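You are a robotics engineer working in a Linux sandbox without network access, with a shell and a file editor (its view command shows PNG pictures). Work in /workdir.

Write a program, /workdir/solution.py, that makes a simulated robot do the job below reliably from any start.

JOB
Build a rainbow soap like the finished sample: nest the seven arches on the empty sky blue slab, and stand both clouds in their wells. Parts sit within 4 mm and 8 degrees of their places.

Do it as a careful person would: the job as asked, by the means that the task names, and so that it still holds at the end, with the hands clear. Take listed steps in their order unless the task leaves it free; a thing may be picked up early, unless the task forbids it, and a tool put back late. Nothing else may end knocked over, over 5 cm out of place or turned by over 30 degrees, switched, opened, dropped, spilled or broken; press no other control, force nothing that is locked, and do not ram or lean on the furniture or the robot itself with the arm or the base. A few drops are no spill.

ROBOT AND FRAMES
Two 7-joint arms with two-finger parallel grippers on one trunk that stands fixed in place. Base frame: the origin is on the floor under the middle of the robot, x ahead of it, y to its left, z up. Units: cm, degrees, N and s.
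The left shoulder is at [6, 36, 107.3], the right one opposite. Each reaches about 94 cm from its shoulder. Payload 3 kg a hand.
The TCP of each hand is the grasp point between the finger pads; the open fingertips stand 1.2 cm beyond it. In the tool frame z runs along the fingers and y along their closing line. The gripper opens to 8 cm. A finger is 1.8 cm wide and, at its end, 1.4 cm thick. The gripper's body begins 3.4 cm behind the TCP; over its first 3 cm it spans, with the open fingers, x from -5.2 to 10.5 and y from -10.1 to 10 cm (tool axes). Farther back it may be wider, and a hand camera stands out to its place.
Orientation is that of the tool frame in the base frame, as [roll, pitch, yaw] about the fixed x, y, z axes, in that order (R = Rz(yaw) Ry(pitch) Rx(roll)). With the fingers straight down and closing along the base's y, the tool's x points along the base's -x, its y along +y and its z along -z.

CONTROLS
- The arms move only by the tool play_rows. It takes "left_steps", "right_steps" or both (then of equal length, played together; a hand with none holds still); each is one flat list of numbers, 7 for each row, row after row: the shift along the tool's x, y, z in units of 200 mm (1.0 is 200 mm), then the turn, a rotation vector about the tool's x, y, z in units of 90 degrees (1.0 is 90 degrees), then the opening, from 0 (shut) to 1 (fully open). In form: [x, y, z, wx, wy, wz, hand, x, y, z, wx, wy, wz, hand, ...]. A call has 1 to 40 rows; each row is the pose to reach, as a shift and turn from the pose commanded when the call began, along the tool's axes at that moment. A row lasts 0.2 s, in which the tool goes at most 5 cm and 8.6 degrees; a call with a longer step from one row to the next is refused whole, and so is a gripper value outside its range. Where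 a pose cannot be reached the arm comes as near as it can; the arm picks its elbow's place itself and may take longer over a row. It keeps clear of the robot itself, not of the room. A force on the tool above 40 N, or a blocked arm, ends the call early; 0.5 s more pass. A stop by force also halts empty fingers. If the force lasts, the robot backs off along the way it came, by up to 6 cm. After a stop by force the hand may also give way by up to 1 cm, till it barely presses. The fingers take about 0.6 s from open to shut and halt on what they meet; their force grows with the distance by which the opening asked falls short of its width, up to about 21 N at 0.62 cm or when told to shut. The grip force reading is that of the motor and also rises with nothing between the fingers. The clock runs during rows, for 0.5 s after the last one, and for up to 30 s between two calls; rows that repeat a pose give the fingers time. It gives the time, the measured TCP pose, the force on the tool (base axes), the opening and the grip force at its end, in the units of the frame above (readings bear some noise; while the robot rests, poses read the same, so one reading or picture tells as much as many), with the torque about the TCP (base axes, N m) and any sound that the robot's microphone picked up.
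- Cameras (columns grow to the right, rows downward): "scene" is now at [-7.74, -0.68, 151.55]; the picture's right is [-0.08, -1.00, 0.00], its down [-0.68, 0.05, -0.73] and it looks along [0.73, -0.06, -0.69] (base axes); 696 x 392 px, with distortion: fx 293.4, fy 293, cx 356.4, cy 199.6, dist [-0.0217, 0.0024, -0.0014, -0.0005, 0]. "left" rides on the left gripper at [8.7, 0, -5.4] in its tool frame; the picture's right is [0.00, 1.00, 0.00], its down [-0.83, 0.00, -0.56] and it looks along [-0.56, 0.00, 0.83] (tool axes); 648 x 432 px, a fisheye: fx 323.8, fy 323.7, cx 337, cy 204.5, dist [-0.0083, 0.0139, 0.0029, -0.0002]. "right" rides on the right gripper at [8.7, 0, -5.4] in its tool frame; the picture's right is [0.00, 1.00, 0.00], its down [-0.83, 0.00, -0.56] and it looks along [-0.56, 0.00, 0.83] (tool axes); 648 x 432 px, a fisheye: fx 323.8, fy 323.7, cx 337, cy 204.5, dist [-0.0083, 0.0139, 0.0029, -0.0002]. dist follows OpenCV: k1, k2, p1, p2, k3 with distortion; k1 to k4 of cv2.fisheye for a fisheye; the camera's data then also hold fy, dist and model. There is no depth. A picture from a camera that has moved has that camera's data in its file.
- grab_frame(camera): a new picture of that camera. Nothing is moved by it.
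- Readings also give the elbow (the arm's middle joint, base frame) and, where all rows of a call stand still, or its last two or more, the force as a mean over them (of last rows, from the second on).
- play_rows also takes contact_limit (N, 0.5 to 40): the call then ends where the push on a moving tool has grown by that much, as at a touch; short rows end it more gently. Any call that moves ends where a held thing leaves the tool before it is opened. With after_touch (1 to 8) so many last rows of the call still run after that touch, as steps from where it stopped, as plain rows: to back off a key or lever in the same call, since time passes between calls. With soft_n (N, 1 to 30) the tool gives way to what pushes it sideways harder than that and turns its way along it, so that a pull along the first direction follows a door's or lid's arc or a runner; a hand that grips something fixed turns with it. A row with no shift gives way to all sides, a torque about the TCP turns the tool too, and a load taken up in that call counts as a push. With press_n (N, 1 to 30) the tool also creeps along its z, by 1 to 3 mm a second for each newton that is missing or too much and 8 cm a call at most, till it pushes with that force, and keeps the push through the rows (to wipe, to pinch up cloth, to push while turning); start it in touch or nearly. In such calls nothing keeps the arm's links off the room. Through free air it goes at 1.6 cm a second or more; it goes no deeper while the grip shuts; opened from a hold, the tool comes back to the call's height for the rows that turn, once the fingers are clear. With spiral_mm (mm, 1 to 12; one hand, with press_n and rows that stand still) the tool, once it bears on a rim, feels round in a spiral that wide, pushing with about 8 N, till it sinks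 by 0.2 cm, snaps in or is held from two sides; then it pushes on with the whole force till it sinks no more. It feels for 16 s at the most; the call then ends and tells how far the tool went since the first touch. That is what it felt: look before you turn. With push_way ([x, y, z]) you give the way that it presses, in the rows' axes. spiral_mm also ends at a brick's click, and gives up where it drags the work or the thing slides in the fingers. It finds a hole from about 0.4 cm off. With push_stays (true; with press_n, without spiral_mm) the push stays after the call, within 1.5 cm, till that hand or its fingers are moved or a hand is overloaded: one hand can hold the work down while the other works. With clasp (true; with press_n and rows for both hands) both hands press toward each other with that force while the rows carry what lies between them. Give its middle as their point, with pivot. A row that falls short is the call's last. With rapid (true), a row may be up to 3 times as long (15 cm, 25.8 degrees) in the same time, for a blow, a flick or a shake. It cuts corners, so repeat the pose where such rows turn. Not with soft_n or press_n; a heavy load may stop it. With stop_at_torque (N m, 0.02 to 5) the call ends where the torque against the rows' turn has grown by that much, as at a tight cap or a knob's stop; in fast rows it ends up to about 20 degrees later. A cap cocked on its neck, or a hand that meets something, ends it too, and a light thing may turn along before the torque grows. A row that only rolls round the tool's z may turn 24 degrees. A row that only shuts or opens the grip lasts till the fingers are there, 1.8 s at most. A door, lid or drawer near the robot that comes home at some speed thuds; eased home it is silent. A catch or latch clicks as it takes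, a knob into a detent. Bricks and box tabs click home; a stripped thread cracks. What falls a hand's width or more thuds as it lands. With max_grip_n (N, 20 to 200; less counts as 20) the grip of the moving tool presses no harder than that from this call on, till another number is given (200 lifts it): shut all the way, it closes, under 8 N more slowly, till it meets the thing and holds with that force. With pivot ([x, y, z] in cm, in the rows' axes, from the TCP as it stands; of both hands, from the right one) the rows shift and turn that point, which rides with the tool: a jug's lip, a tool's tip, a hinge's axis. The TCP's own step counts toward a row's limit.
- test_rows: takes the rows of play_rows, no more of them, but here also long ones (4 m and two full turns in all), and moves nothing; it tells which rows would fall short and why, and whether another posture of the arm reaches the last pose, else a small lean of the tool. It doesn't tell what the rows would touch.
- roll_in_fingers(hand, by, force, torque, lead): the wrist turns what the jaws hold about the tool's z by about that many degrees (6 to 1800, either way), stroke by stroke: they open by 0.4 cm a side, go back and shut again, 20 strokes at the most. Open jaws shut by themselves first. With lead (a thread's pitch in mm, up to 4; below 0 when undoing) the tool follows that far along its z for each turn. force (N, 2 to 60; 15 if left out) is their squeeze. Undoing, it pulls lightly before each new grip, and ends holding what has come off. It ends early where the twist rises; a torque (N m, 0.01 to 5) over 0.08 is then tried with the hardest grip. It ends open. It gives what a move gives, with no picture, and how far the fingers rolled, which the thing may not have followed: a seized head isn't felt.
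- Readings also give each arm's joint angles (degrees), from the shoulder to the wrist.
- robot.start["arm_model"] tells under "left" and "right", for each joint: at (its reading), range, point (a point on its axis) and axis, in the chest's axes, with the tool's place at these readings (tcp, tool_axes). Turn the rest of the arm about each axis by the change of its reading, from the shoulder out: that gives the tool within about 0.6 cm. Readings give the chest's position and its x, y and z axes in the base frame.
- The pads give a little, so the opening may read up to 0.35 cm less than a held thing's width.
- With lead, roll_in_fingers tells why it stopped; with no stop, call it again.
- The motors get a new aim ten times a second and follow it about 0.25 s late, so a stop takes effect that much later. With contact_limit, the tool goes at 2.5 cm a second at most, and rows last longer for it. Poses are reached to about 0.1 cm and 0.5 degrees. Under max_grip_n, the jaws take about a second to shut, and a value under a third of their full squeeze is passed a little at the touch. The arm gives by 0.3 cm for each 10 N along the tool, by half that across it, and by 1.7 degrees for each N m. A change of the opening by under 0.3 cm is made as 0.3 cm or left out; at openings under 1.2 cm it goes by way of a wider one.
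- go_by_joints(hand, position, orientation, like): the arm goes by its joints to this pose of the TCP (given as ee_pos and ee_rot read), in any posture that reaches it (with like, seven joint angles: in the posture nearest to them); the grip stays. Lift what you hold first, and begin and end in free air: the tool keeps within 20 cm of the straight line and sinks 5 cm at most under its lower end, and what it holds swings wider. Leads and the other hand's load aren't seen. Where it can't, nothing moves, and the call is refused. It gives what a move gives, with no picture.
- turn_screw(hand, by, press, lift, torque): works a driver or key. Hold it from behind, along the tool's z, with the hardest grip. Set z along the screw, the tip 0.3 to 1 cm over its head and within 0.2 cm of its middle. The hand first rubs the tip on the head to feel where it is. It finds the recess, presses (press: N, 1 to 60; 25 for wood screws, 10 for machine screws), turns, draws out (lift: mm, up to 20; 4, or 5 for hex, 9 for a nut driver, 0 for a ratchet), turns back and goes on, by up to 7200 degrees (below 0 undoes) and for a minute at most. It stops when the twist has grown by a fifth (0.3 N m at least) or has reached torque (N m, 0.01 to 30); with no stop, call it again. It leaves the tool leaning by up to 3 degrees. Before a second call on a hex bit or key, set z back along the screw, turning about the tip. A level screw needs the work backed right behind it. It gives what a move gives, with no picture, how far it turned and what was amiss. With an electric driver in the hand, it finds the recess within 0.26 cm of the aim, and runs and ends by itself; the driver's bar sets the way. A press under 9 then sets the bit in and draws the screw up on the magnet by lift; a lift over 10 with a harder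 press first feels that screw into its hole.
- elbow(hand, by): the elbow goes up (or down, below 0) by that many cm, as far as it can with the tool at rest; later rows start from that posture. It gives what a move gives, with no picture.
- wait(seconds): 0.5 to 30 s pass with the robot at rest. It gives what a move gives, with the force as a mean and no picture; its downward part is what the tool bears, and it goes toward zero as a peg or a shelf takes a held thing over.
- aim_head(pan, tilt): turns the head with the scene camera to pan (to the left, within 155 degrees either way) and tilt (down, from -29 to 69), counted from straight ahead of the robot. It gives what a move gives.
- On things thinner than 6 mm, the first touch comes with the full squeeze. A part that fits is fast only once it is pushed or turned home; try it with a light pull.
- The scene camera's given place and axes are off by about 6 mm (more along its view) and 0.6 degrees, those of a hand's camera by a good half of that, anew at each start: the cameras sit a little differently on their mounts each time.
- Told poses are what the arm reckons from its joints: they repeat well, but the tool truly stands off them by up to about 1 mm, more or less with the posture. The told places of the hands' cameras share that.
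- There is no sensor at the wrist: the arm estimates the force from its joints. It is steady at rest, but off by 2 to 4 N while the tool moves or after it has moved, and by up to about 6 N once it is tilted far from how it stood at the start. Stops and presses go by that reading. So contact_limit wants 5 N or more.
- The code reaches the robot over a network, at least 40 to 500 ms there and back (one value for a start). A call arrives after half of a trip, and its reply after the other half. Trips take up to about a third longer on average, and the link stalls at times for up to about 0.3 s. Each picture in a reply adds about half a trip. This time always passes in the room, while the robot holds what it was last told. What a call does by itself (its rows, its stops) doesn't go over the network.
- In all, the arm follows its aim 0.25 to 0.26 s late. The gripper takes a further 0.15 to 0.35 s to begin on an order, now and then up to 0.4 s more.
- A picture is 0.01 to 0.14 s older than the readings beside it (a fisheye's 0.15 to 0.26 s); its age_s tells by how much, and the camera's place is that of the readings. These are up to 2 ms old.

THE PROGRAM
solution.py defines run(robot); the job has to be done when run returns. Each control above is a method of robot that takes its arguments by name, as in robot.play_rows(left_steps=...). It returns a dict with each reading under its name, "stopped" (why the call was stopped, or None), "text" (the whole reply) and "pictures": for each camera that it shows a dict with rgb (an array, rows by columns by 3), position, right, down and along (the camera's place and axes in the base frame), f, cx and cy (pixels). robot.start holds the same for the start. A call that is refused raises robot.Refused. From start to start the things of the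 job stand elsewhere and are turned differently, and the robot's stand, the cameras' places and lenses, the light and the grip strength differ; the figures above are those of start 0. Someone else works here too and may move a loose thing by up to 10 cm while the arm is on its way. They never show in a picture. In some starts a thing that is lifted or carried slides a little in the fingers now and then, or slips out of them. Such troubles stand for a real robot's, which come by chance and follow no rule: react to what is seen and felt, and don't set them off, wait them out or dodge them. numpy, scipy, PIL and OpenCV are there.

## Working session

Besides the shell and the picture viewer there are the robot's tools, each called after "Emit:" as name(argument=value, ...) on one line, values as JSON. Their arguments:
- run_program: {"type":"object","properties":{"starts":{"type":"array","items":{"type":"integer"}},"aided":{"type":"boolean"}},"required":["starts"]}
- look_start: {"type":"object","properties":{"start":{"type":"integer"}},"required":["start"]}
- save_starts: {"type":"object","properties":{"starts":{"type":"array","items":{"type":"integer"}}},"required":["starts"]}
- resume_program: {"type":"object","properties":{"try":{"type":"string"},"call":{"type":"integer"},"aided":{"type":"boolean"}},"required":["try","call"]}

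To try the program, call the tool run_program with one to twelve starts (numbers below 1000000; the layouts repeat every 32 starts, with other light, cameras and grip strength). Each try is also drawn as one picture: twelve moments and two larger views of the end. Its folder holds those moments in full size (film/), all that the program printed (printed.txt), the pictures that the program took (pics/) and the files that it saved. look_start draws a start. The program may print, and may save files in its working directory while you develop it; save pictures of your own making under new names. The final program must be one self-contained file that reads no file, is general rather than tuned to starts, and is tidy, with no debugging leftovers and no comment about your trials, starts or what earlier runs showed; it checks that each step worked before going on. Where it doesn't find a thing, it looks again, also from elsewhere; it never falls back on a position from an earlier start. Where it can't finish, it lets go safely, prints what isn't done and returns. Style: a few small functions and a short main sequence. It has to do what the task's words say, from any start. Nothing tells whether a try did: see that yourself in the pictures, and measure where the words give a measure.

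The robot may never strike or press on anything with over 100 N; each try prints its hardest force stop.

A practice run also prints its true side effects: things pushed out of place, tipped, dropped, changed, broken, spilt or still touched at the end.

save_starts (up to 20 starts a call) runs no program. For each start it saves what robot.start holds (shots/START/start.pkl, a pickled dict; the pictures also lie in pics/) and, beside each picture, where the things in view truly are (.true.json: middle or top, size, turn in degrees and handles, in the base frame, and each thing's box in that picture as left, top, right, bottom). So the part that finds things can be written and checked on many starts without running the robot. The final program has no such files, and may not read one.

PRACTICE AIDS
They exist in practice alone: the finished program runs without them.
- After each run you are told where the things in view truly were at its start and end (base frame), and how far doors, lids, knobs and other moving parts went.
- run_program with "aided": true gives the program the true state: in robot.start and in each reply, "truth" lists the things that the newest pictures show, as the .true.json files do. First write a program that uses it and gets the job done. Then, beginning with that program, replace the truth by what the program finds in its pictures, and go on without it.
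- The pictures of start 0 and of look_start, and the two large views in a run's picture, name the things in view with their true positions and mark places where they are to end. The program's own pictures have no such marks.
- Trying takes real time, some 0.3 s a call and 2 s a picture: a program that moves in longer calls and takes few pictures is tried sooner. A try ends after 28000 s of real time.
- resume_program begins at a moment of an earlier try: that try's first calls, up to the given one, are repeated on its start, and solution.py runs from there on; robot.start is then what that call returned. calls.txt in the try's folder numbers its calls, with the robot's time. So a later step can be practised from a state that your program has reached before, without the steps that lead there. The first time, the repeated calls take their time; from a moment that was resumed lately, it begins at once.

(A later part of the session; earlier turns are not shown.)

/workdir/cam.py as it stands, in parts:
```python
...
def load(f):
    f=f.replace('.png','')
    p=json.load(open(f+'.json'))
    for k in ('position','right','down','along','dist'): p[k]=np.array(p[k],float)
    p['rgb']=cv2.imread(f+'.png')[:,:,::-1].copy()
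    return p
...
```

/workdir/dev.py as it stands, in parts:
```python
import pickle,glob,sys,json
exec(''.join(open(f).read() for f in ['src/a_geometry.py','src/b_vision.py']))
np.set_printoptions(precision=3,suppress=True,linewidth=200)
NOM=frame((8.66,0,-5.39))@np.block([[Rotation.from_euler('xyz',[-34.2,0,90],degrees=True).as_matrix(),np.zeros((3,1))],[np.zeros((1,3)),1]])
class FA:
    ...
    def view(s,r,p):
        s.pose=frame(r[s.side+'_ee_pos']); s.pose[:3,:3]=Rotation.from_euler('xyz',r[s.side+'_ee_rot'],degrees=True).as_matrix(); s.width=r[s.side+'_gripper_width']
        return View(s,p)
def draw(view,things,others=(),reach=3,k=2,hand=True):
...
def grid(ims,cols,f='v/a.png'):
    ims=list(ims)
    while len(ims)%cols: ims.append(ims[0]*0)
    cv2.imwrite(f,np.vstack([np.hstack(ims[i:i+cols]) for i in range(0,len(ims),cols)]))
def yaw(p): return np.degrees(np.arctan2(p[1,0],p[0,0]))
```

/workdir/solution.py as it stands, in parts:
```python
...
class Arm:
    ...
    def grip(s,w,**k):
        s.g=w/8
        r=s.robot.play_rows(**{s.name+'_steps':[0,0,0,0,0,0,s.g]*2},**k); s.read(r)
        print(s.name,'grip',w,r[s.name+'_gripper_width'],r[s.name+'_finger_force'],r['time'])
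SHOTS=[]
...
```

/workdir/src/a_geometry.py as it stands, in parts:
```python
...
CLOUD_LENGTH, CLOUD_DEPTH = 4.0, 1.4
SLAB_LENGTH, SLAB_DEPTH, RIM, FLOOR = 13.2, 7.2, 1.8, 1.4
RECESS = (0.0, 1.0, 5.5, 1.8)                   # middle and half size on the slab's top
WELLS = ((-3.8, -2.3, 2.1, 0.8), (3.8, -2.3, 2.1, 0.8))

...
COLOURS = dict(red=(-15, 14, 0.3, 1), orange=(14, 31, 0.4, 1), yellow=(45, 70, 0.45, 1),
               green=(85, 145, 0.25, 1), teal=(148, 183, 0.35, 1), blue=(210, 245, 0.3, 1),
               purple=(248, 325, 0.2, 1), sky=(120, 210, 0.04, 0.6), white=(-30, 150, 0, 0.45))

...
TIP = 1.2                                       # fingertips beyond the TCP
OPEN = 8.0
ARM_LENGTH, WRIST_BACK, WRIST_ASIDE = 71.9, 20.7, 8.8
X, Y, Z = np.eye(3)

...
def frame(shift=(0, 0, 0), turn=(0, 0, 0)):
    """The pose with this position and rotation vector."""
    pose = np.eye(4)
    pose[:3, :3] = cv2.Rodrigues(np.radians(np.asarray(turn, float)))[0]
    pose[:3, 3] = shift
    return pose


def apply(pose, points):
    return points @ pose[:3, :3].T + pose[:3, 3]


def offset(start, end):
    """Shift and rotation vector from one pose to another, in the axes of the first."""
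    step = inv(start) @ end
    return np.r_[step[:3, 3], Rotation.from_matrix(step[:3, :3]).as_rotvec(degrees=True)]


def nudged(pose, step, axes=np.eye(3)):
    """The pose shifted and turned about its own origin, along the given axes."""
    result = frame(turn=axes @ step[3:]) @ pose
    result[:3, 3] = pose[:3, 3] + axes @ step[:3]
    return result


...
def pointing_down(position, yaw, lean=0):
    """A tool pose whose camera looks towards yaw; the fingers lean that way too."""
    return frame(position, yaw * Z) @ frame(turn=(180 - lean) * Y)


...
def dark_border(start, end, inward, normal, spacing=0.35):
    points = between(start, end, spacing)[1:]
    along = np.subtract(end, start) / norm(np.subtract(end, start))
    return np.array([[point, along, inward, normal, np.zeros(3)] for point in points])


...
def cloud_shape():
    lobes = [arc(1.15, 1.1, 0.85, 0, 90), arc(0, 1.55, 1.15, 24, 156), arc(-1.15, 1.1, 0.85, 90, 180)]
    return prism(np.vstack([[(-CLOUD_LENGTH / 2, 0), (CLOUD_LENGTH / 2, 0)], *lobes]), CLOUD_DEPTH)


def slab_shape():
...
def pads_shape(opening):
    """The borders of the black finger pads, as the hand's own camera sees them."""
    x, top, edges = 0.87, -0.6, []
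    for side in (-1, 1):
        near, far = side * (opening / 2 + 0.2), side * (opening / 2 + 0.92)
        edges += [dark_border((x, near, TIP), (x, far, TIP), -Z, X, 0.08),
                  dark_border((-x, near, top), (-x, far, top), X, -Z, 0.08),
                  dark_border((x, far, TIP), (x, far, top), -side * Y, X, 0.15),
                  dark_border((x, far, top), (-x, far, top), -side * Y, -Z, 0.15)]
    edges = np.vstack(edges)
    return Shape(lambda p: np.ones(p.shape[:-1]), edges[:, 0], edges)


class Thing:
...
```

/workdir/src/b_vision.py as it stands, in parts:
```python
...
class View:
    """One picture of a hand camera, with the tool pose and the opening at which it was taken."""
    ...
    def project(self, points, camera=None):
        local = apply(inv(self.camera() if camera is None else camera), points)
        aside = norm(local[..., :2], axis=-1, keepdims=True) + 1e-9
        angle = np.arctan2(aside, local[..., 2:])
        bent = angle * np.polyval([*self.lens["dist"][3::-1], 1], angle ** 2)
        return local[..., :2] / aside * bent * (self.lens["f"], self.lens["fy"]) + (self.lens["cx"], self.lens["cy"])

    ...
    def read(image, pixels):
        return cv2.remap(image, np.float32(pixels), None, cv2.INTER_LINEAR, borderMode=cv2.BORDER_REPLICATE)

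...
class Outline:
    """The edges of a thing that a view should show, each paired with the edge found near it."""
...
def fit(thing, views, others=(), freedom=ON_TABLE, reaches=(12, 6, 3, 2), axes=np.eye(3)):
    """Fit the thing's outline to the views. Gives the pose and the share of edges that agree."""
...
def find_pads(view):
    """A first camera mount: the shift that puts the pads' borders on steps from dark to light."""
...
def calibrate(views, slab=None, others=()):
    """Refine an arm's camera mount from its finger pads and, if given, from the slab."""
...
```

View /workdir/v/a.png

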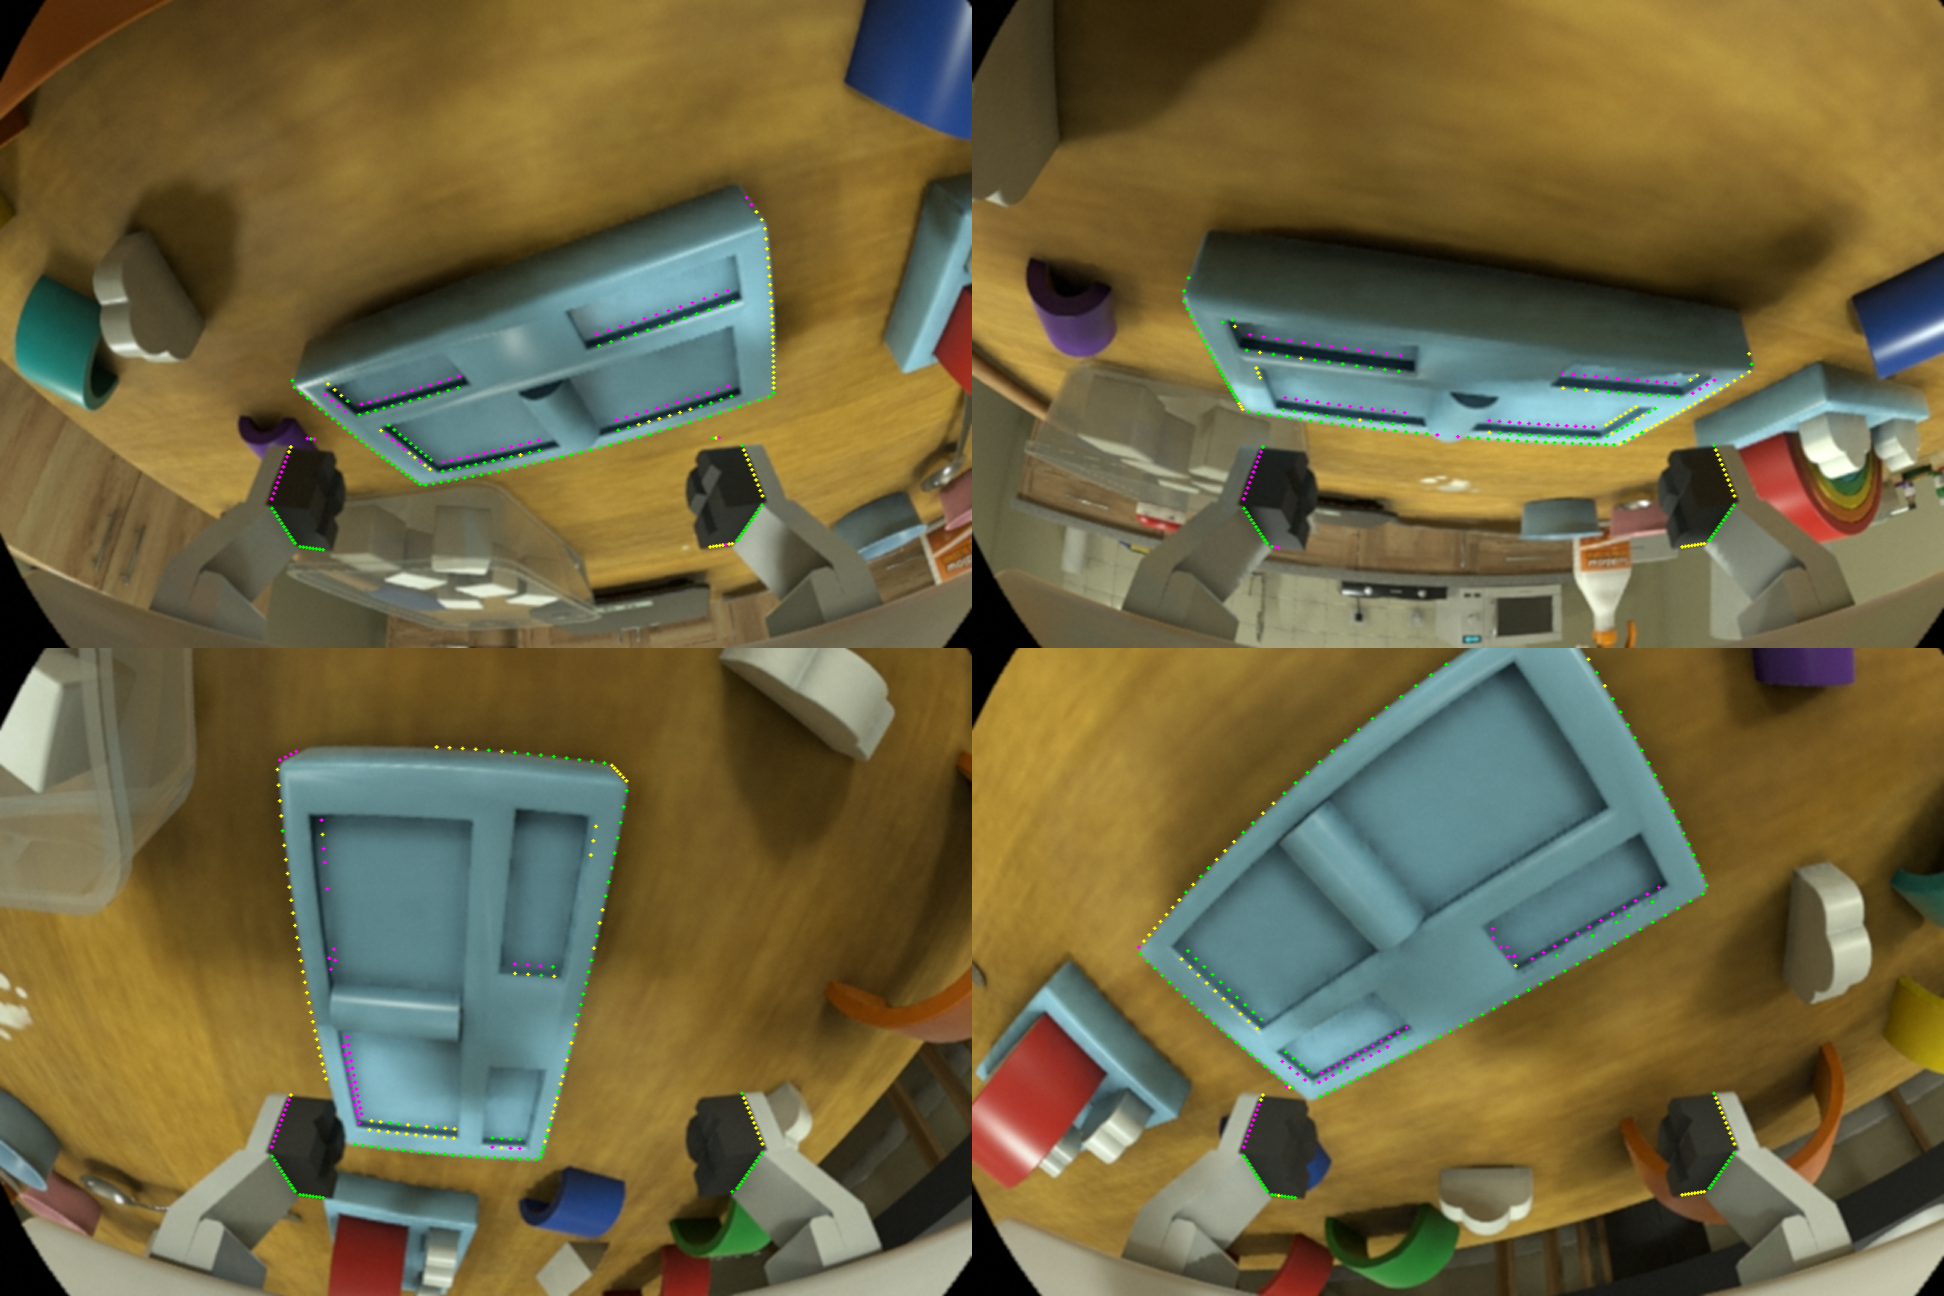

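```bash
cd /workdir && cat > t.py <<'E'
from dev import *
S=pickle.load(open('runs/007_start5/shots.pkl','rb')); a=FA(); V=[a.view(s['read'],s['pictures']['right']) for s in S[:10]]
S=pickle.load(open('runs/006_start2/shots.pkl','rb')); b=FA(); W=[b.view(s['read'],s['pictures']['right']) for s in S[:6]]
ims=[]
for v in (V[7],W[3]):
    im=v.lens['rgb'][:,:,::-1]
    im=np.uint8(255*(im/255.)**.6)
    for x0 in (150,440):
        ims.append(cv2.resize(im[275:385,x0:x0+110],None,fx=6,fy=6,interpolation=cv2.INTER_CUBIC))
grid(ims,2)
for t in S[1]['truth']: 
    if 'slab' in t['name'] or 'cloud' in t['name']: print(t)
E
python3 t.py
```

```text
{'name': 'sky blue soap slab', 'centre': [78.8, -16.0, 77.1], 'size': [13.2, 7.2, 2.2], 'yaw': -77.0, 'tilt': 0, 'foot_top_z': [76.0, 78.1]}
{'name': 'soap cloud', 'centre': [59.7, -3.1, 77.3], 'size': [4.0, 1.4, 2.7], 'yaw': 73.0, 'tilt': 0, 'foot_top_z': [76.0, 78.7]}
{'name': 'soap cloud', 'centre': [71.0, -18.3, 77.3], 'size': [4.0, 1.4, 2.7], 'yaw': -58.0, 'tilt': 0, 'foot_top_z': [76.0, 78.7]}
```

View /workdir/v/a.png

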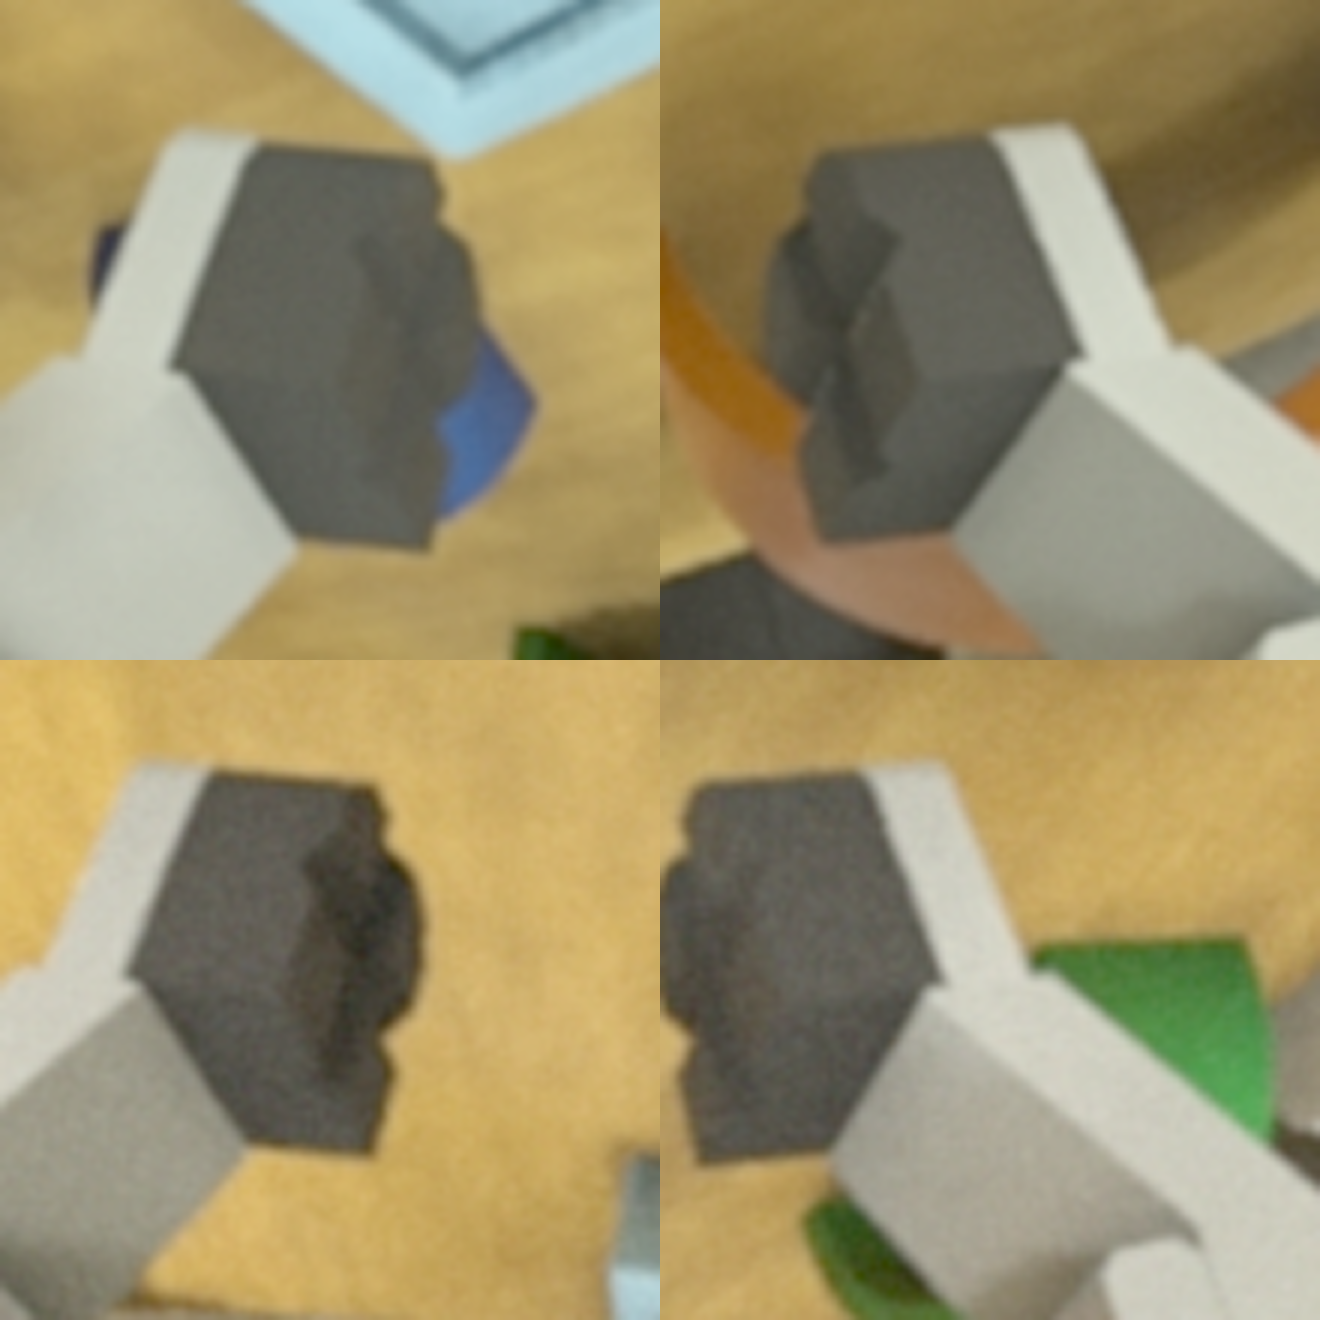

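```bash
cd /workdir && python3 - <<'E'
import re
s=open('src/a_geometry.py').read()
s=s.replace("SLAB_LENGTH, SLAB_DEPTH, RIM, FLOOR = 13.2, 7.2, 1.8, 1.4","SLAB_LENGTH, SLAB_DEPTH, RIM, FLOOR = 13.2, 7.2, 1.7, 1.4")
s=s.replace("RECESS = (0.0, 1.0, 5.5, 1.8) ","RECESS = (0.0, 1.1, 5.45, 1.77) ")
s=s.replace("WELLS = ((-3.8, -2.3, 2.1, 0.8), (3.8, -2.3, 2.1, 0.8))","WELLS = ((-3.7, -2.2, 2.07, 0.77), (3.7, -2.2, 2.07, 0.77))")
s=s.replace("""    x, top, edges = 0.87, -0.6, []
""","""    (x, thick, top, tip), edges = PAD, []
""").replace("side * (opening / 2 + 0.92)","side * (opening / 2 + thick)").replace("dark_border((x, near, TIP), (x, far, TIP)","dark_border((x, near, tip), (x, far, tip)").replace("dark_border((x, far, TIP), (x, far, top)","dark_border((x, far, tip), (x, far, top)")
s=s.replace("OPEN = 8.0\n","OPEN = 8.0\nPAD = (0.87, 0.85, -0.6, 1.15)                  # half width, thickness, top and tip of a finger pad\n")
open('src/a_geometry.py','w').write(s)
E
cat > ba.py <<'E'
import dev
from dev import *
from scipy.optimize import least_squares
dev.COLOURS['sky']=(60,215,0.0,0.6)
sets=[]
S=pickle.load(open('runs/007_start5/shots.pkl','rb')); a=FA(); sets.append((a,[a.view(s['read'],s['pictures']['right']) for s in S[:10]],Thing('slab','sky',slab_shape(),frame((79.2,-8.5,76),-85*Z))))
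S=pickle.load(open('runs/006_start2/shots.pkl','rb')); a=FA(); sets.append((a,[a.view(s['read'],s['pictures']['right']) for s in S[1:6]],Thing('slab','sky',slab_shape(),frame((78.8,-16,76),-77*Z))))
for a,V,slab in sets:
    find_pads(V[0]); calibrate(V[:1]); slab.pose=fit(slab,V)[0]; print(calibrate(V,slab),offset(NOM,a.mount),slab.pose[:3,3],yaw(slab.pose)); slab.pose[2,3]=76
def deform(P,names,d,extra=0):
    Q=P.copy()
    for (ax,val,sym),e in zip(names.values(),d):
        m=np.abs((np.abs(P[:,ax]) if sym else P[:,ax])-val-(extra if ax==1 else 0))<1e-4
        Q[m,ax]+=e*(np.sign(P[m,ax]) if sym else 1)
    return Q
for it,reach in enumerate((8,6,4,3,3)):
    R_,W_=dev.RECESS,dev.WELLS
    names=dict(L=(0,dev.SLAB_LENGTH/2,1),rx=(0,R_[2],1),wo=(0,W_[1][0]+W_[1][2],1),wi=(0,W_[1][0]-W_[1][2],1),D=(1,dev.SLAB_DEPTH/2,1),r1=(1,R_[1]+R_[3],0),r0=(1,R_[1]-R_[3],0),w1=(1,W_[1][1]+W_[1][3],0),w0=(1,W_[1][1]-W_[1][3],0),rim=(2,dev.RIM,0),floor=(2,dev.FLOOR,0))
    pn=dict(px=(0,dev.PAD[0],1),far=(1,4+dev.PAD[1],1),top=(2,dev.PAD[2],0),tip=(2,dev.PAD[3],0))
    for a,V,slab in sets: slab.shape=slab_shape()
    O=[[(Outline(v,slab,[v.hand],reach),Outline(v,Thing('pads',None,pads_shape(v.opening),v.tool),[],reach)) for v in V] for a,V,slab in sets]
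    def res(x):
        d,e=x[:len(names)],x[len(names):len(names)+4]; r=[]
        for k,((a,V,slab),oo) in enumerate(zip(sets,O)):
            y=x[len(names)+4+9*k:][:9]; M=nudged(a.mount,y[:6]); P=nudged(slab.pose,np.r_[y[6:8],0,0,0,y[8]])
            for o,p in oo:
                v=o.view
                r.append(((v.project(apply(P,deform(o.points,names,d)),v.tool@M)-o.targets)*o.normals).sum(1))
                r.append(.4*((v.project(deform(p.points,pn,e,v.opening/2-4),M)-p.targets)*p.normals).sum(1))
        return np.hstack(r)
    s=least_squares(res,np.zeros(len(names)+22),loss='cauchy',f_scale=reach/5,x_scale=.1)
    n={k:v[1]+d for (k,v),d in zip({**names,**pn}.items(),s.x)}
    print({k:round(float(v),3) for k,v in n.items()})
    dev.SLAB_LENGTH,dev.SLAB_DEPTH,dev.RIM,dev.FLOOR=2*n['L'],2*n['D'],n['rim'],n['floor']
    dev.RECESS=(0,(n['r1']+n['r0'])/2,n['rx'],(n['r1']-n['r0'])/2)
    dev.WELLS=[(k*(n['wo']+n['wi'])/2,(n['w1']+n['w0'])/2,(n['wo']-n['wi'])/2,(n['w1']-n['w0'])/2) for k in (-1,1)]
    dev.PAD=(n['px'],n['far']-4,n['top'],n['tip'])
    for k,(a,V,slab) in enumerate(sets):
        y=s.x[len(names)+4+9*k:][:9]; a.mount=nudged(a.mount,y[:6]); slab.pose=nudged(slab.pose,np.r_[y[6:8],0,0,0,y[8]])
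        print('   ',offset(NOM,a.mount),a.mount[:3,3],slab.pose[:3,3],yaw(slab.pose))
    print('   ',np.median(np.abs(s.fun)),len(s.fun))
print(dev.RECESS,dev.WELLS)
for a,V,slab in sets: slab.shape=slab_shape()
a,V,slab=sets[0]; b,W,slab2=sets[1]
grid([draw(v,[sl,Thing('pads',None,pads_shape(v.opening),v.tool)],k=1.5) for v,sl in ((V[2],slab),(V[3],slab),(V[5],slab),(W[3],slab2))],2)
E
time python3 ba.py
```

```text
0.9310217631870159 [-0.247 -0.18   0.163 -0.243 -0.023 -0.14 ] [79.231 -8.45  76.049] -84.72890755110093
0.8884331419196062 [ 0.605 -0.205 -0.388 -0.253 -1.062  1.915] [ 78.655 -15.919  75.969] -79.42499668884243
{'L': 6.584, 'rx': 5.411, 'wo': 5.736, 'wi': 1.678, 'D': 3.569, 'r1': 2.916, 'r0': -0.544, 'w1': -1.441, 'w0': -2.901, 'rim': 1.668, 'floor': 1.367, 'px': 0.966, 'far': 4.903, 'top': -0.443, 'tip': 0.97}
    [-0.24  -0.254  0.269 -0.314 -0.063 -0.109] [ 8.719 -0.24  -5.025] [79.22  -8.454 76.   ] -84.75524318385293
    [ 0.401 -0.217 -0.329 -0.226 -0.31   0.425] [ 9.025  0.401 -5.54 ] [ 78.816 -15.923  76.   ] -77.65340139125648
    0.22649681471373578 4484
{'L': 6.587, 'rx': 5.413, 'wo': 5.737, 'wi': 1.675, 'D': 3.573, 'r1': 2.921, 'r0': -0.545, 'w1': -1.438, 'w0': -2.901, 'rim': 1.666, 'floor': 1.367, 'px': 0.968, 'far': 4.911, 'top': -0.441, 'tip': 0.964}
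    [-0.237 -0.256  0.263 -0.322 -0.077 -0.088] [ 8.724 -0.237 -5.028] [79.22  -8.453 76.   ] -84.7852381575788
    [ 0.374 -0.218 -0.331 -0.229 -0.212  0.313] [ 9.026  0.374 -5.542] [ 78.827 -15.923  76.   ] -77.52442583921584
    0.20795234733213028 4361
{'L': 6.589, 'rx': 5.415, 'wo': 5.738, 'wi': 1.666, 'D': 3.576, 'r1': 2.923, 'r0': -0.546, 'w1': -1.434, 'w0': -2.902, 'rim': 1.664, 'floor': 1.367, 'px': 0.966, 'far': 4.912, 'top': -0.441, 'tip': 0.962}
    [-0.227 -0.255  0.261 -0.32  -0.113 -0.058] [ 8.724 -0.227 -5.03 ] [79.219 -8.454 76.   ] -84.82291425504097
    [ 0.37  -0.215 -0.327 -0.231 -0.195  0.295] [ 9.021  0.37  -5.54 ] [ 78.827 -15.92   76.   ] -77.50975437787187
    0.19539627277028454 4322
{'L': 6.59, 'rx': 5.415, 'wo': 5.74, 'wi': 1.665, 'D': 3.578, 'r1': 2.925, 'r0': -0.545, 'w1': -1.431, 'w0': -2.902, 'rim': 1.664, 'floor': 1.368, 'px': 0.966, 'far': 4.913, 'top': -0.444, 'tip': 0.96}
    [-0.224 -0.254  0.257 -0.32  -0.126 -0.041] [ 8.726 -0.224 -5.035] [79.218 -8.455 76.   ] -84.8444631508834
    [ 0.37  -0.213 -0.327 -0.234 -0.19   0.295] [ 9.02   0.37  -5.541] [ 78.825 -15.919  76.   ] -77.50357781912655
    0.18883864873629747 4290
{'L': 6.591, 'rx': 5.416, 'wo': 5.74, 'wi': 1.664, 'D': 3.578, 'r1': 2.926, 'r0': -0.545, 'w1': -1.432, 'w0': -2.902, 'rim': 1.663, 'floor': 1.367, 'px': 0.966, 'far': 4.913, 'top': -0.442, 'tip': 0.961}
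    [-0.226 -0.255  0.258 -0.321 -0.119 -0.044] [ 8.726 -0.226 -5.033] [79.218 -8.454 76.   ] -84.8354007782262
    [ 0.37  -0.214 -0.327 -0.233 -0.191  0.303] [ 9.02  0.37 -5.54] [ 78.824 -15.919  76.   ] -77.50821406218876
    0.18873401237511797 4293
(0, np.float64(1.1903914367974555), np.float64(5.415638098534011), np.float64(1.7353860198351723)) [(np.float64(-3.701971301967085), np.float64(-2.1669039889426225), np.float64(2.0379148336848165), np.float64(0.7353989500045536)), (np.float64(3.701971301967085), np.float64(-2.1669039889426225), np.float64(2.0379148336848165), np.float64(0.7353989500045536))]
real	0m8.508s
user	0m11.164s
sys	0m0.355s
```

View /workdir/v/a.png

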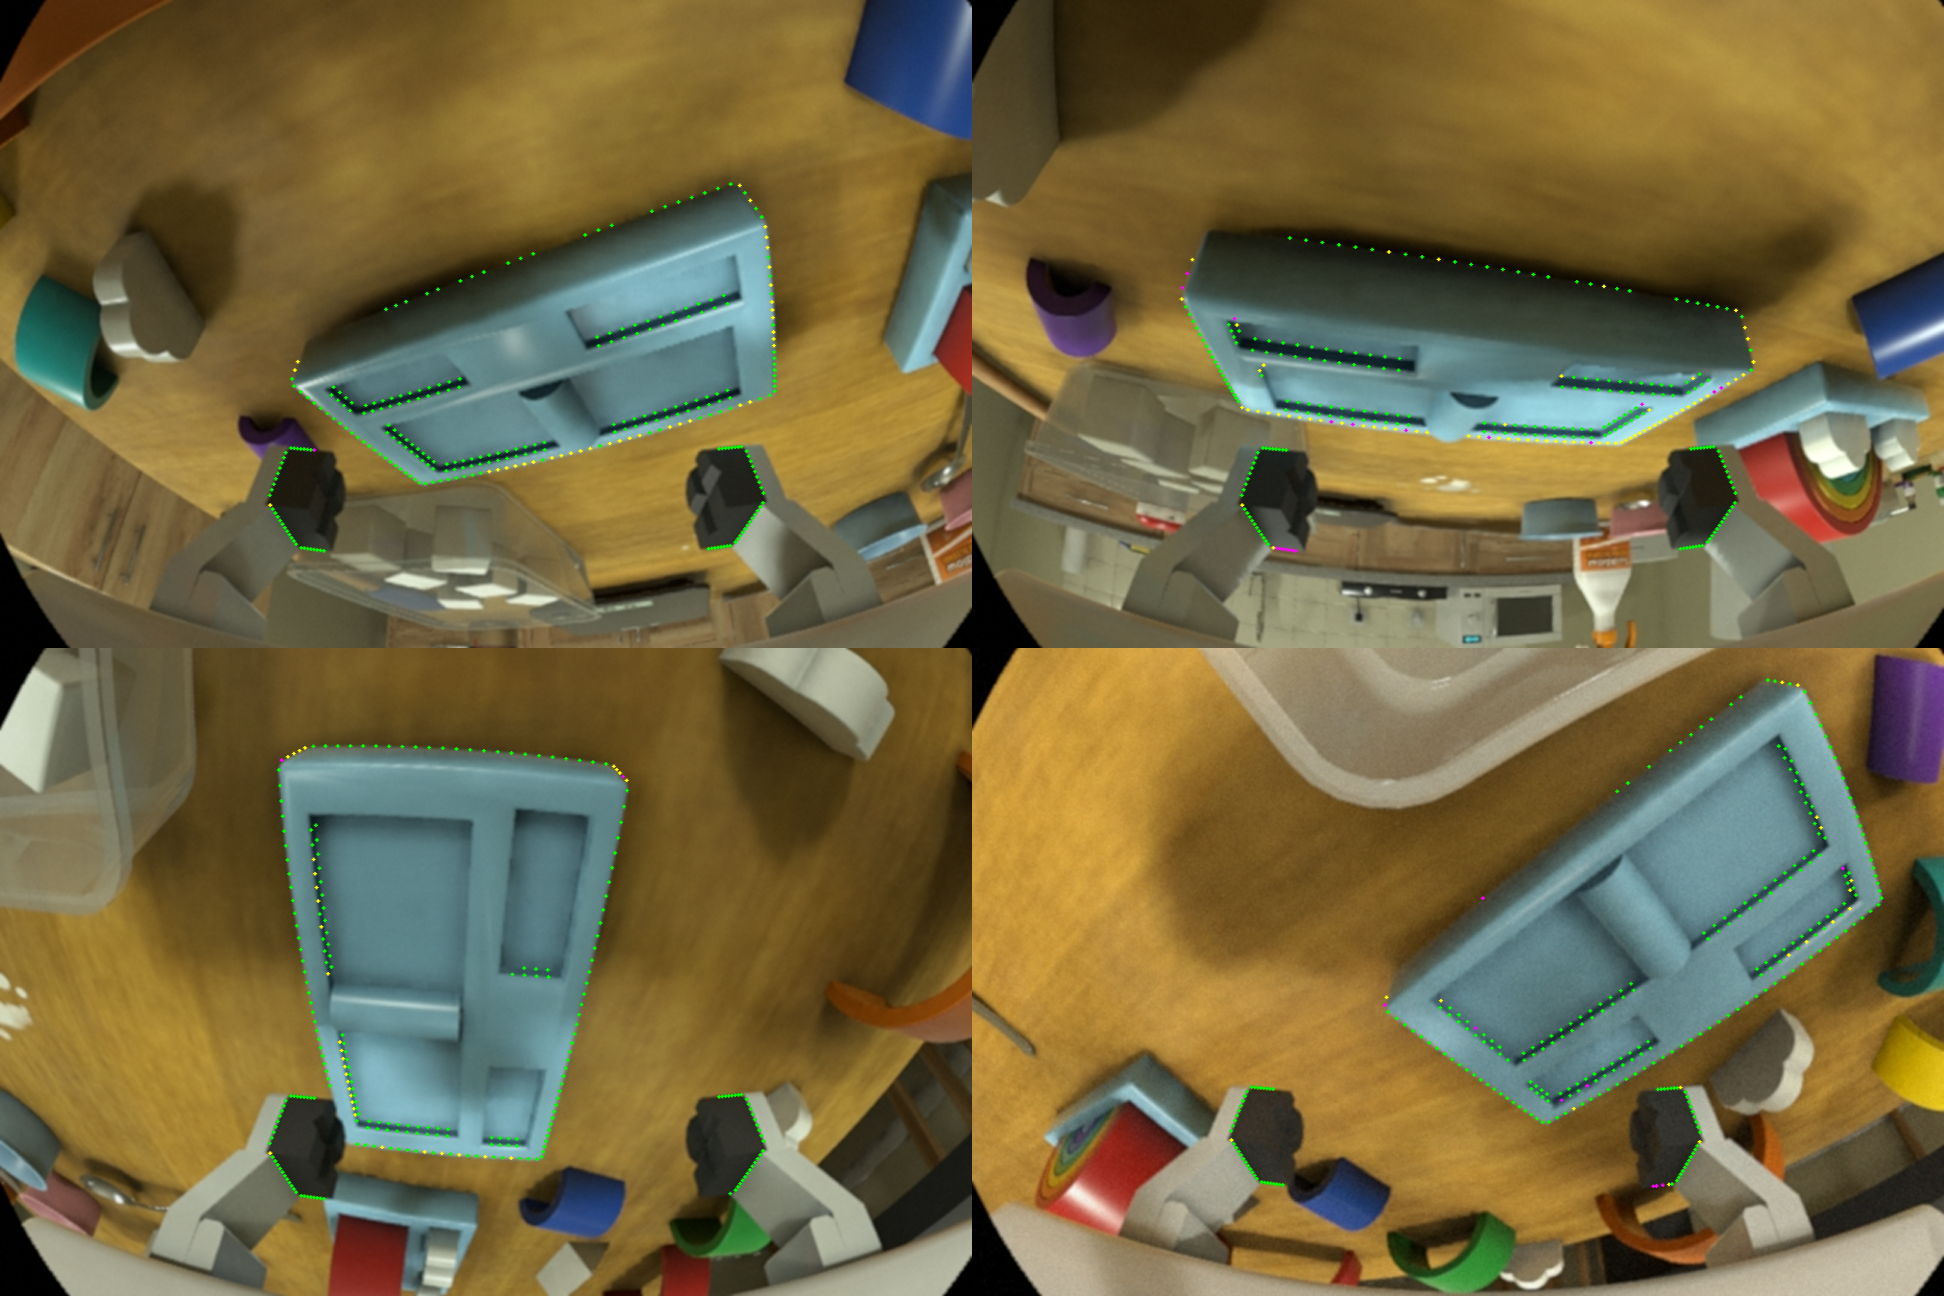

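```bash
cd /workdir && python3 - <<'E'
s=open('src/a_geometry.py').read()
s=s.replace("13.2, 7.2, 1.7, 1.4","13.18, 7.16, 1.69, 1.39")
s=s.replace("RECESS = (0.0, 1.1, 5.45, 1.77) ","RECESS = (0.0, 1.19, 5.42, 1.74) ")
s=s.replace("WELLS = ((-3.7, -2.2, 2.07, 0.77), (3.7, -2.2, 2.07, 0.77))","WELLS = ((-3.7, -2.17, 2.04, 0.74), (3.7, -2.17, 2.04, 0.74))")
s=s.replace("PAD = (0.87, 0.85, -0.6, 1.15)  ","PAD = (0.966, 0.913, -0.44, 0.96)")
s=s.replace("sky=(120, 210, 0.04, 0.6)","sky=(70, 212, 0, 0.6)")
open('src/a_geometry.py','w').write(s)
E
cat > t.py <<'E'
from dev import *
S=pickle.load(open('runs/006_start2/shots.pkl','rb')); b=FA()
b.mount=NOM@frame((0.37,-0.214,-0.327),(-0.233,-0.191,0.303))
print([(i,s['tag']) for i,s in enumerate(S) if i>=60])
ims=[]
for i in (62,63,65,70,71,74):
    v=b.view(S[i]['read'],S[i]['pictures']['right'])
    cl=[t for t in S[i]['truth'] if 'cloud' in t['name']]
    t=min(cl,key=lambda t:norm(t['centre']-v.tool[:3,3]))
    th=Thing('c','white',cloud_shape(),frame(np.array(t['centre'])-1.35*Z,t['yaw']*Z))
    th.pose,q=fit(th,[v],freedom=(1,1,.1,1,1,10)); print(i,t['centre'],t['yaw'],th.pose[:3,3],yaw(th.pose),q)
    c=v.project(apply(th.pose,th.shape.middle)).astype(int); c=np.clip(c,(110,80),(648-110,432-80))
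    ims.append(draw(v,[th],k=3)[3*(c[1]-80):3*(c[1]+80),3*(c[0]-110):3*(c[0]+110)])
grid(ims,3)
E
python3 t.py
```

```text
[(60, 'down red'), (61, 'after red'), (62, 'pre cloud'), (63, 'pre2 cloud'), (64, 'grip cloud'), (65, 'held cloud'), (66, 'over cloud'), (67, 'near cloud'), (68, 'down cloud'), (69, 'after cloud'), (70, 'pre cloud'), (71, 'pre2 cloud'), (72, 'grip cloud'), (73, 'held cloud'), (74, 'over cloud'), (75, 'near cloud'), (76, 'down cloud'), (77, 'after cloud'), (78, 'end'), (79, 'end')]
62 [59.7, -3.1, 77.3] 73.0 [59.71  -3.071 75.956] 72.6497794468635 0.9878048780487805
63 [59.7, -3.1, 77.3] 73.0 [59.689 -3.011 75.952] 73.08686036971342 1.0
65 [59.7, -3.1, 87.5] 73.0 [59.806 -3.117 86.038] 73.78091224412745 0.9137931034482759
70 [71.0, -18.3, 77.3] -58.0 [ 70.994 -18.265  75.939] -58.10206551708924 1.0
71 [71.0, -18.3, 77.3] -58.0 [ 70.961 -18.251  75.976] -58.17019974535623 0.8536585365853658
74 [77.8, -14.5, 86.6] -78.0 [ 77.787 -14.475  85.221] -78.99039360680959 0.45161290322580644
```

View /workdir/v/a.png

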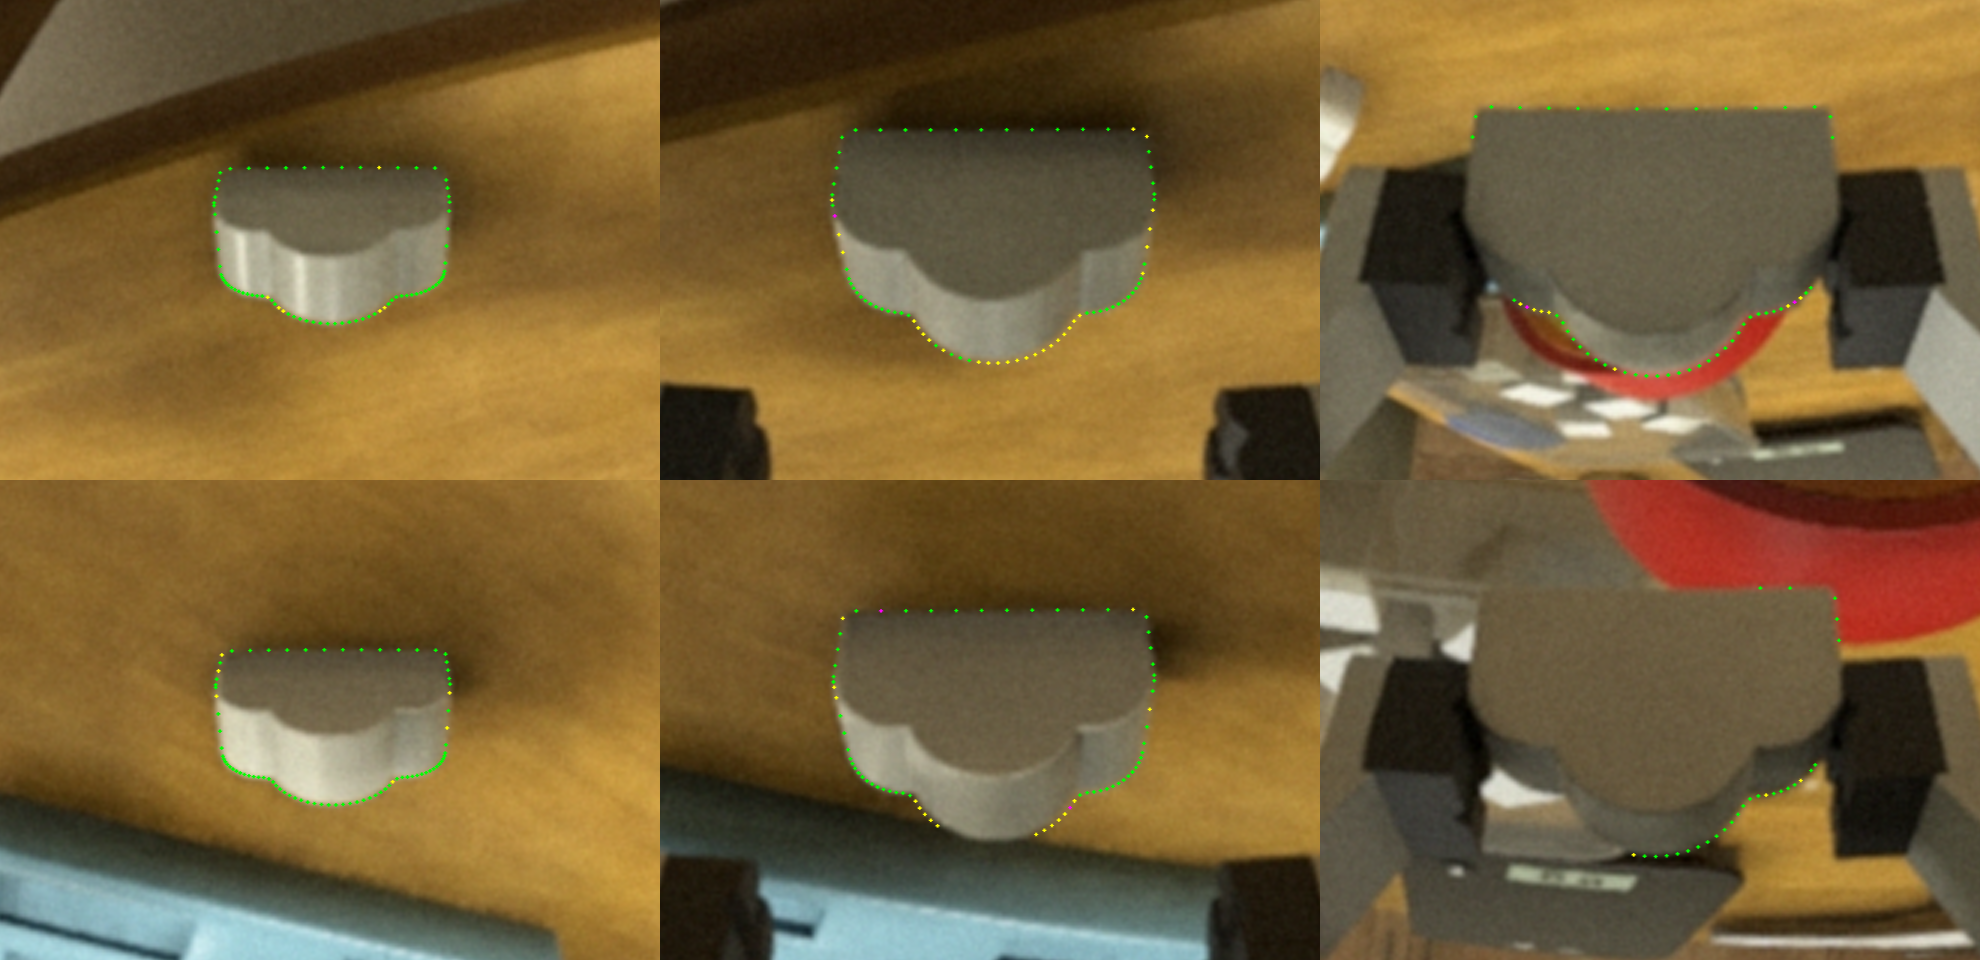

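```bash
cd /workdir && sed -i 's/arc(0, 1.55, 1.15, 24, 156)/arc(0, 1.55, 1.1, 22, 158)/' src/a_geometry.py && cat > src/c_arm.py <<'E'


# ---------------------------------------------------------------- moving

class Trouble(Exception):
    """A step did not work out."""


class Arm:
    def __init__(self, robot, side):
        self.robot, self.side, self.sign = robot, side, 1 if side == "left" else -1
        self.shoulder = np.add(robot.start["chest position"], (6, 36 * self.sign, 0))
        self.read(robot.start)
        self.aim, self.opening, self.balance, self.load = self.pose, OPEN, np.ones(3), None
        picture = robot.start["pictures"][side]
        axes = Rotation.from_matrix(np.transpose([picture[key] for key in ("right", "down", "along")]))
        self.mount = inv(self.pose) @ frame(picture["position"], axes.as_rotvec(degrees=True))

    def read(self, reply):
        turn = Rotation.from_euler("xyz", reply[self.side + "_ee_rot"], degrees=True)
        self.pose = frame(reply[self.side + "_ee_pos"], turn.as_rotvec(degrees=True))
        self.width = reply[self.side + "_gripper_width"]

    def look(self):
        return View(self, self.robot.grab_frame(camera=self.side)["pictures"][self.side])

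    def heading(self, pose):
        """The tool's yaw, counted on from the middle of the wrist's range, and that middle."""
        x, y, _ = pose[:3, 3] - self.shoulder
        middle = np.degrees(np.arctan2(y, x)) - 45 * self.sign
        return middle + (np.degrees(np.arctan2(-pose[0, 1], pose[1, 1])) - middle + 180) % 360 - 180, middle

    def slack(self, pose):
        """By how much the pose lies within reach."""
        wrist = pose[:3, 3] - WRIST_BACK * pose[:3, 2] - self.shoulder
        along = wrist @ pose[:3, 2]
        stretch = np.hypot(along, np.sqrt(wrist @ wrist - along ** 2) - WRIST_ASIDE)
        return min(ARM_LENGTH - stretch, (WRIST_ROLL - abs(np.subtract(*self.heading(pose)))) / 5)

    def line(self, start, end, step):
        """Poses along a straight line, turning the way that keeps the wrist within its range."""
        first, last = self.heading(start)[0], self.heading(end)[0]
        lean = frame(turn=-first * Z) @ start
        tilt = offset(lean, frame(turn=-last * Z) @ end)[3:]
        count = int(max(norm(end[:3, 3] - start[:3, 3]) / step, (abs(last - first) + norm(tilt)) / 8)) + 1
        for share in np.arange(1, count + 1) / count:
            pose = frame(turn=(first + share * (last - first)) * Z) @ lean @ frame(turn=share * tilt)
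            pose[:3, 3] = start[:3, 3] + share * (end[:3, 3] - start[:3, 3])
            yield pose

    def play(self, poses, **options):
        """Play one row for each pose. Tells whether the tool got to the last one."""
        rows = [np.r_[offset(self.aim, pose) / (20, 20, 20, 90, 90, 90), self.opening / OPEN] for pose in poses]
        reply = self.robot.play_rows(**{self.side + "_steps": np.ravel(rows).tolist()}, max_grip_n=20, **options)
        self.read(reply)
        error = offset(poses[-1], self.pose)
        arrived = not reply["stopped"] and norm(error[:3]) < 0.6 and norm(error[3:]) < 3
        self.aim = poses[-1] if arrived else self.pose
        return arrived

    def move(self, *waypoints, step=4, **options):
        poses = [pose for ends in zip((self.aim, *waypoints), waypoints) for pose in self.line(*ends, step)]
        poses += poses[-1:] * 2
        return all(self.play(poses[first:first + 20], **options) for first in range(0, len(poses), 20))

    def grip(self, opening):
        self.opening = opening
        self.play([self.aim] * 2)
E
sed -i 's/^ARM_LENGTH, WRIST_BACK, WRIST_ASIDE = 71.9, 20.7, 8.8/ARM_LENGTH, WRIST_BACK, WRIST_ASIDE, WRIST_ROLL = 71.9, 20.7, 8.8, 158/' src/a_geometry.py
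cat > tail_survey.py <<'E'

import pickle
def run(robot):
    out=dict(start={k:v for k,v in robot.start.items()},shots=[])
    arms=[Arm(robot,s) for s in ('left','right')]
    for arm in arms:
        p=pointing_down((70,18*arm.sign,109),0,-15)
        print(arm.side,arm.slack(p),arm.move(p),offset(p,arm.pose).round(2))
    for arm in arms:
        r=robot.grab_frame(camera=arm.side)
        out['shots'].append(dict(side=arm.side,pose=arm.pose,width=arm.width,picture=r['pictures'][arm.side],truth=r['truth']))
    pickle.dump(out,open('survey.pkl','wb'))
E
cat src/a_geometry.py src/b_vision.py src/c_arm.py tail_survey.py > solution.py; python3 -c "
import pickle; s=pickle.load(open('shots/3/start.pkl','rb')); print(list(s.keys())); print(s['chest position']); print({k:v for k,v in s['pictures']['left'].items() if k!='rgb'})"
```

```text
['stopped', 'text', 'time', 'left_ee_pos', 'left_ee_rot', 'left_ft_force', 'left_ft_torque', 'left_gripper_width', 'left_finger_force', 'left_joint angles', 'left_elbow', 'right_ee_pos', 'right_ee_rot', 'right_ft_force', 'right_ft_torque', 'right_gripper_width', 'right_finger_force', 'right_joint angles', 'right_elbow', 'chest position', 'chest axes', 'head pan, tilt', 'pictures', 'arm_model']
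[-0.01, 0.01, 107.3]
{'position': array([ 52.16,  23.09, 114.41]), 'right': array([-3.0e-04,  1.0e+00, -1.6e-03]), 'down': array([0.8268, 0.0012, 0.5626]), 'along': array([ 0.5626, -0.0011, -0.8268]), 'f': 323.8, 'cx': 337.0, 'cy': 204.5, 'fy': 323.7, 'dist': array([-0.0083,  0.0139,  0.0029, -0.0002]), 'model': 'fisheye', 'age_s': 0.159}
```

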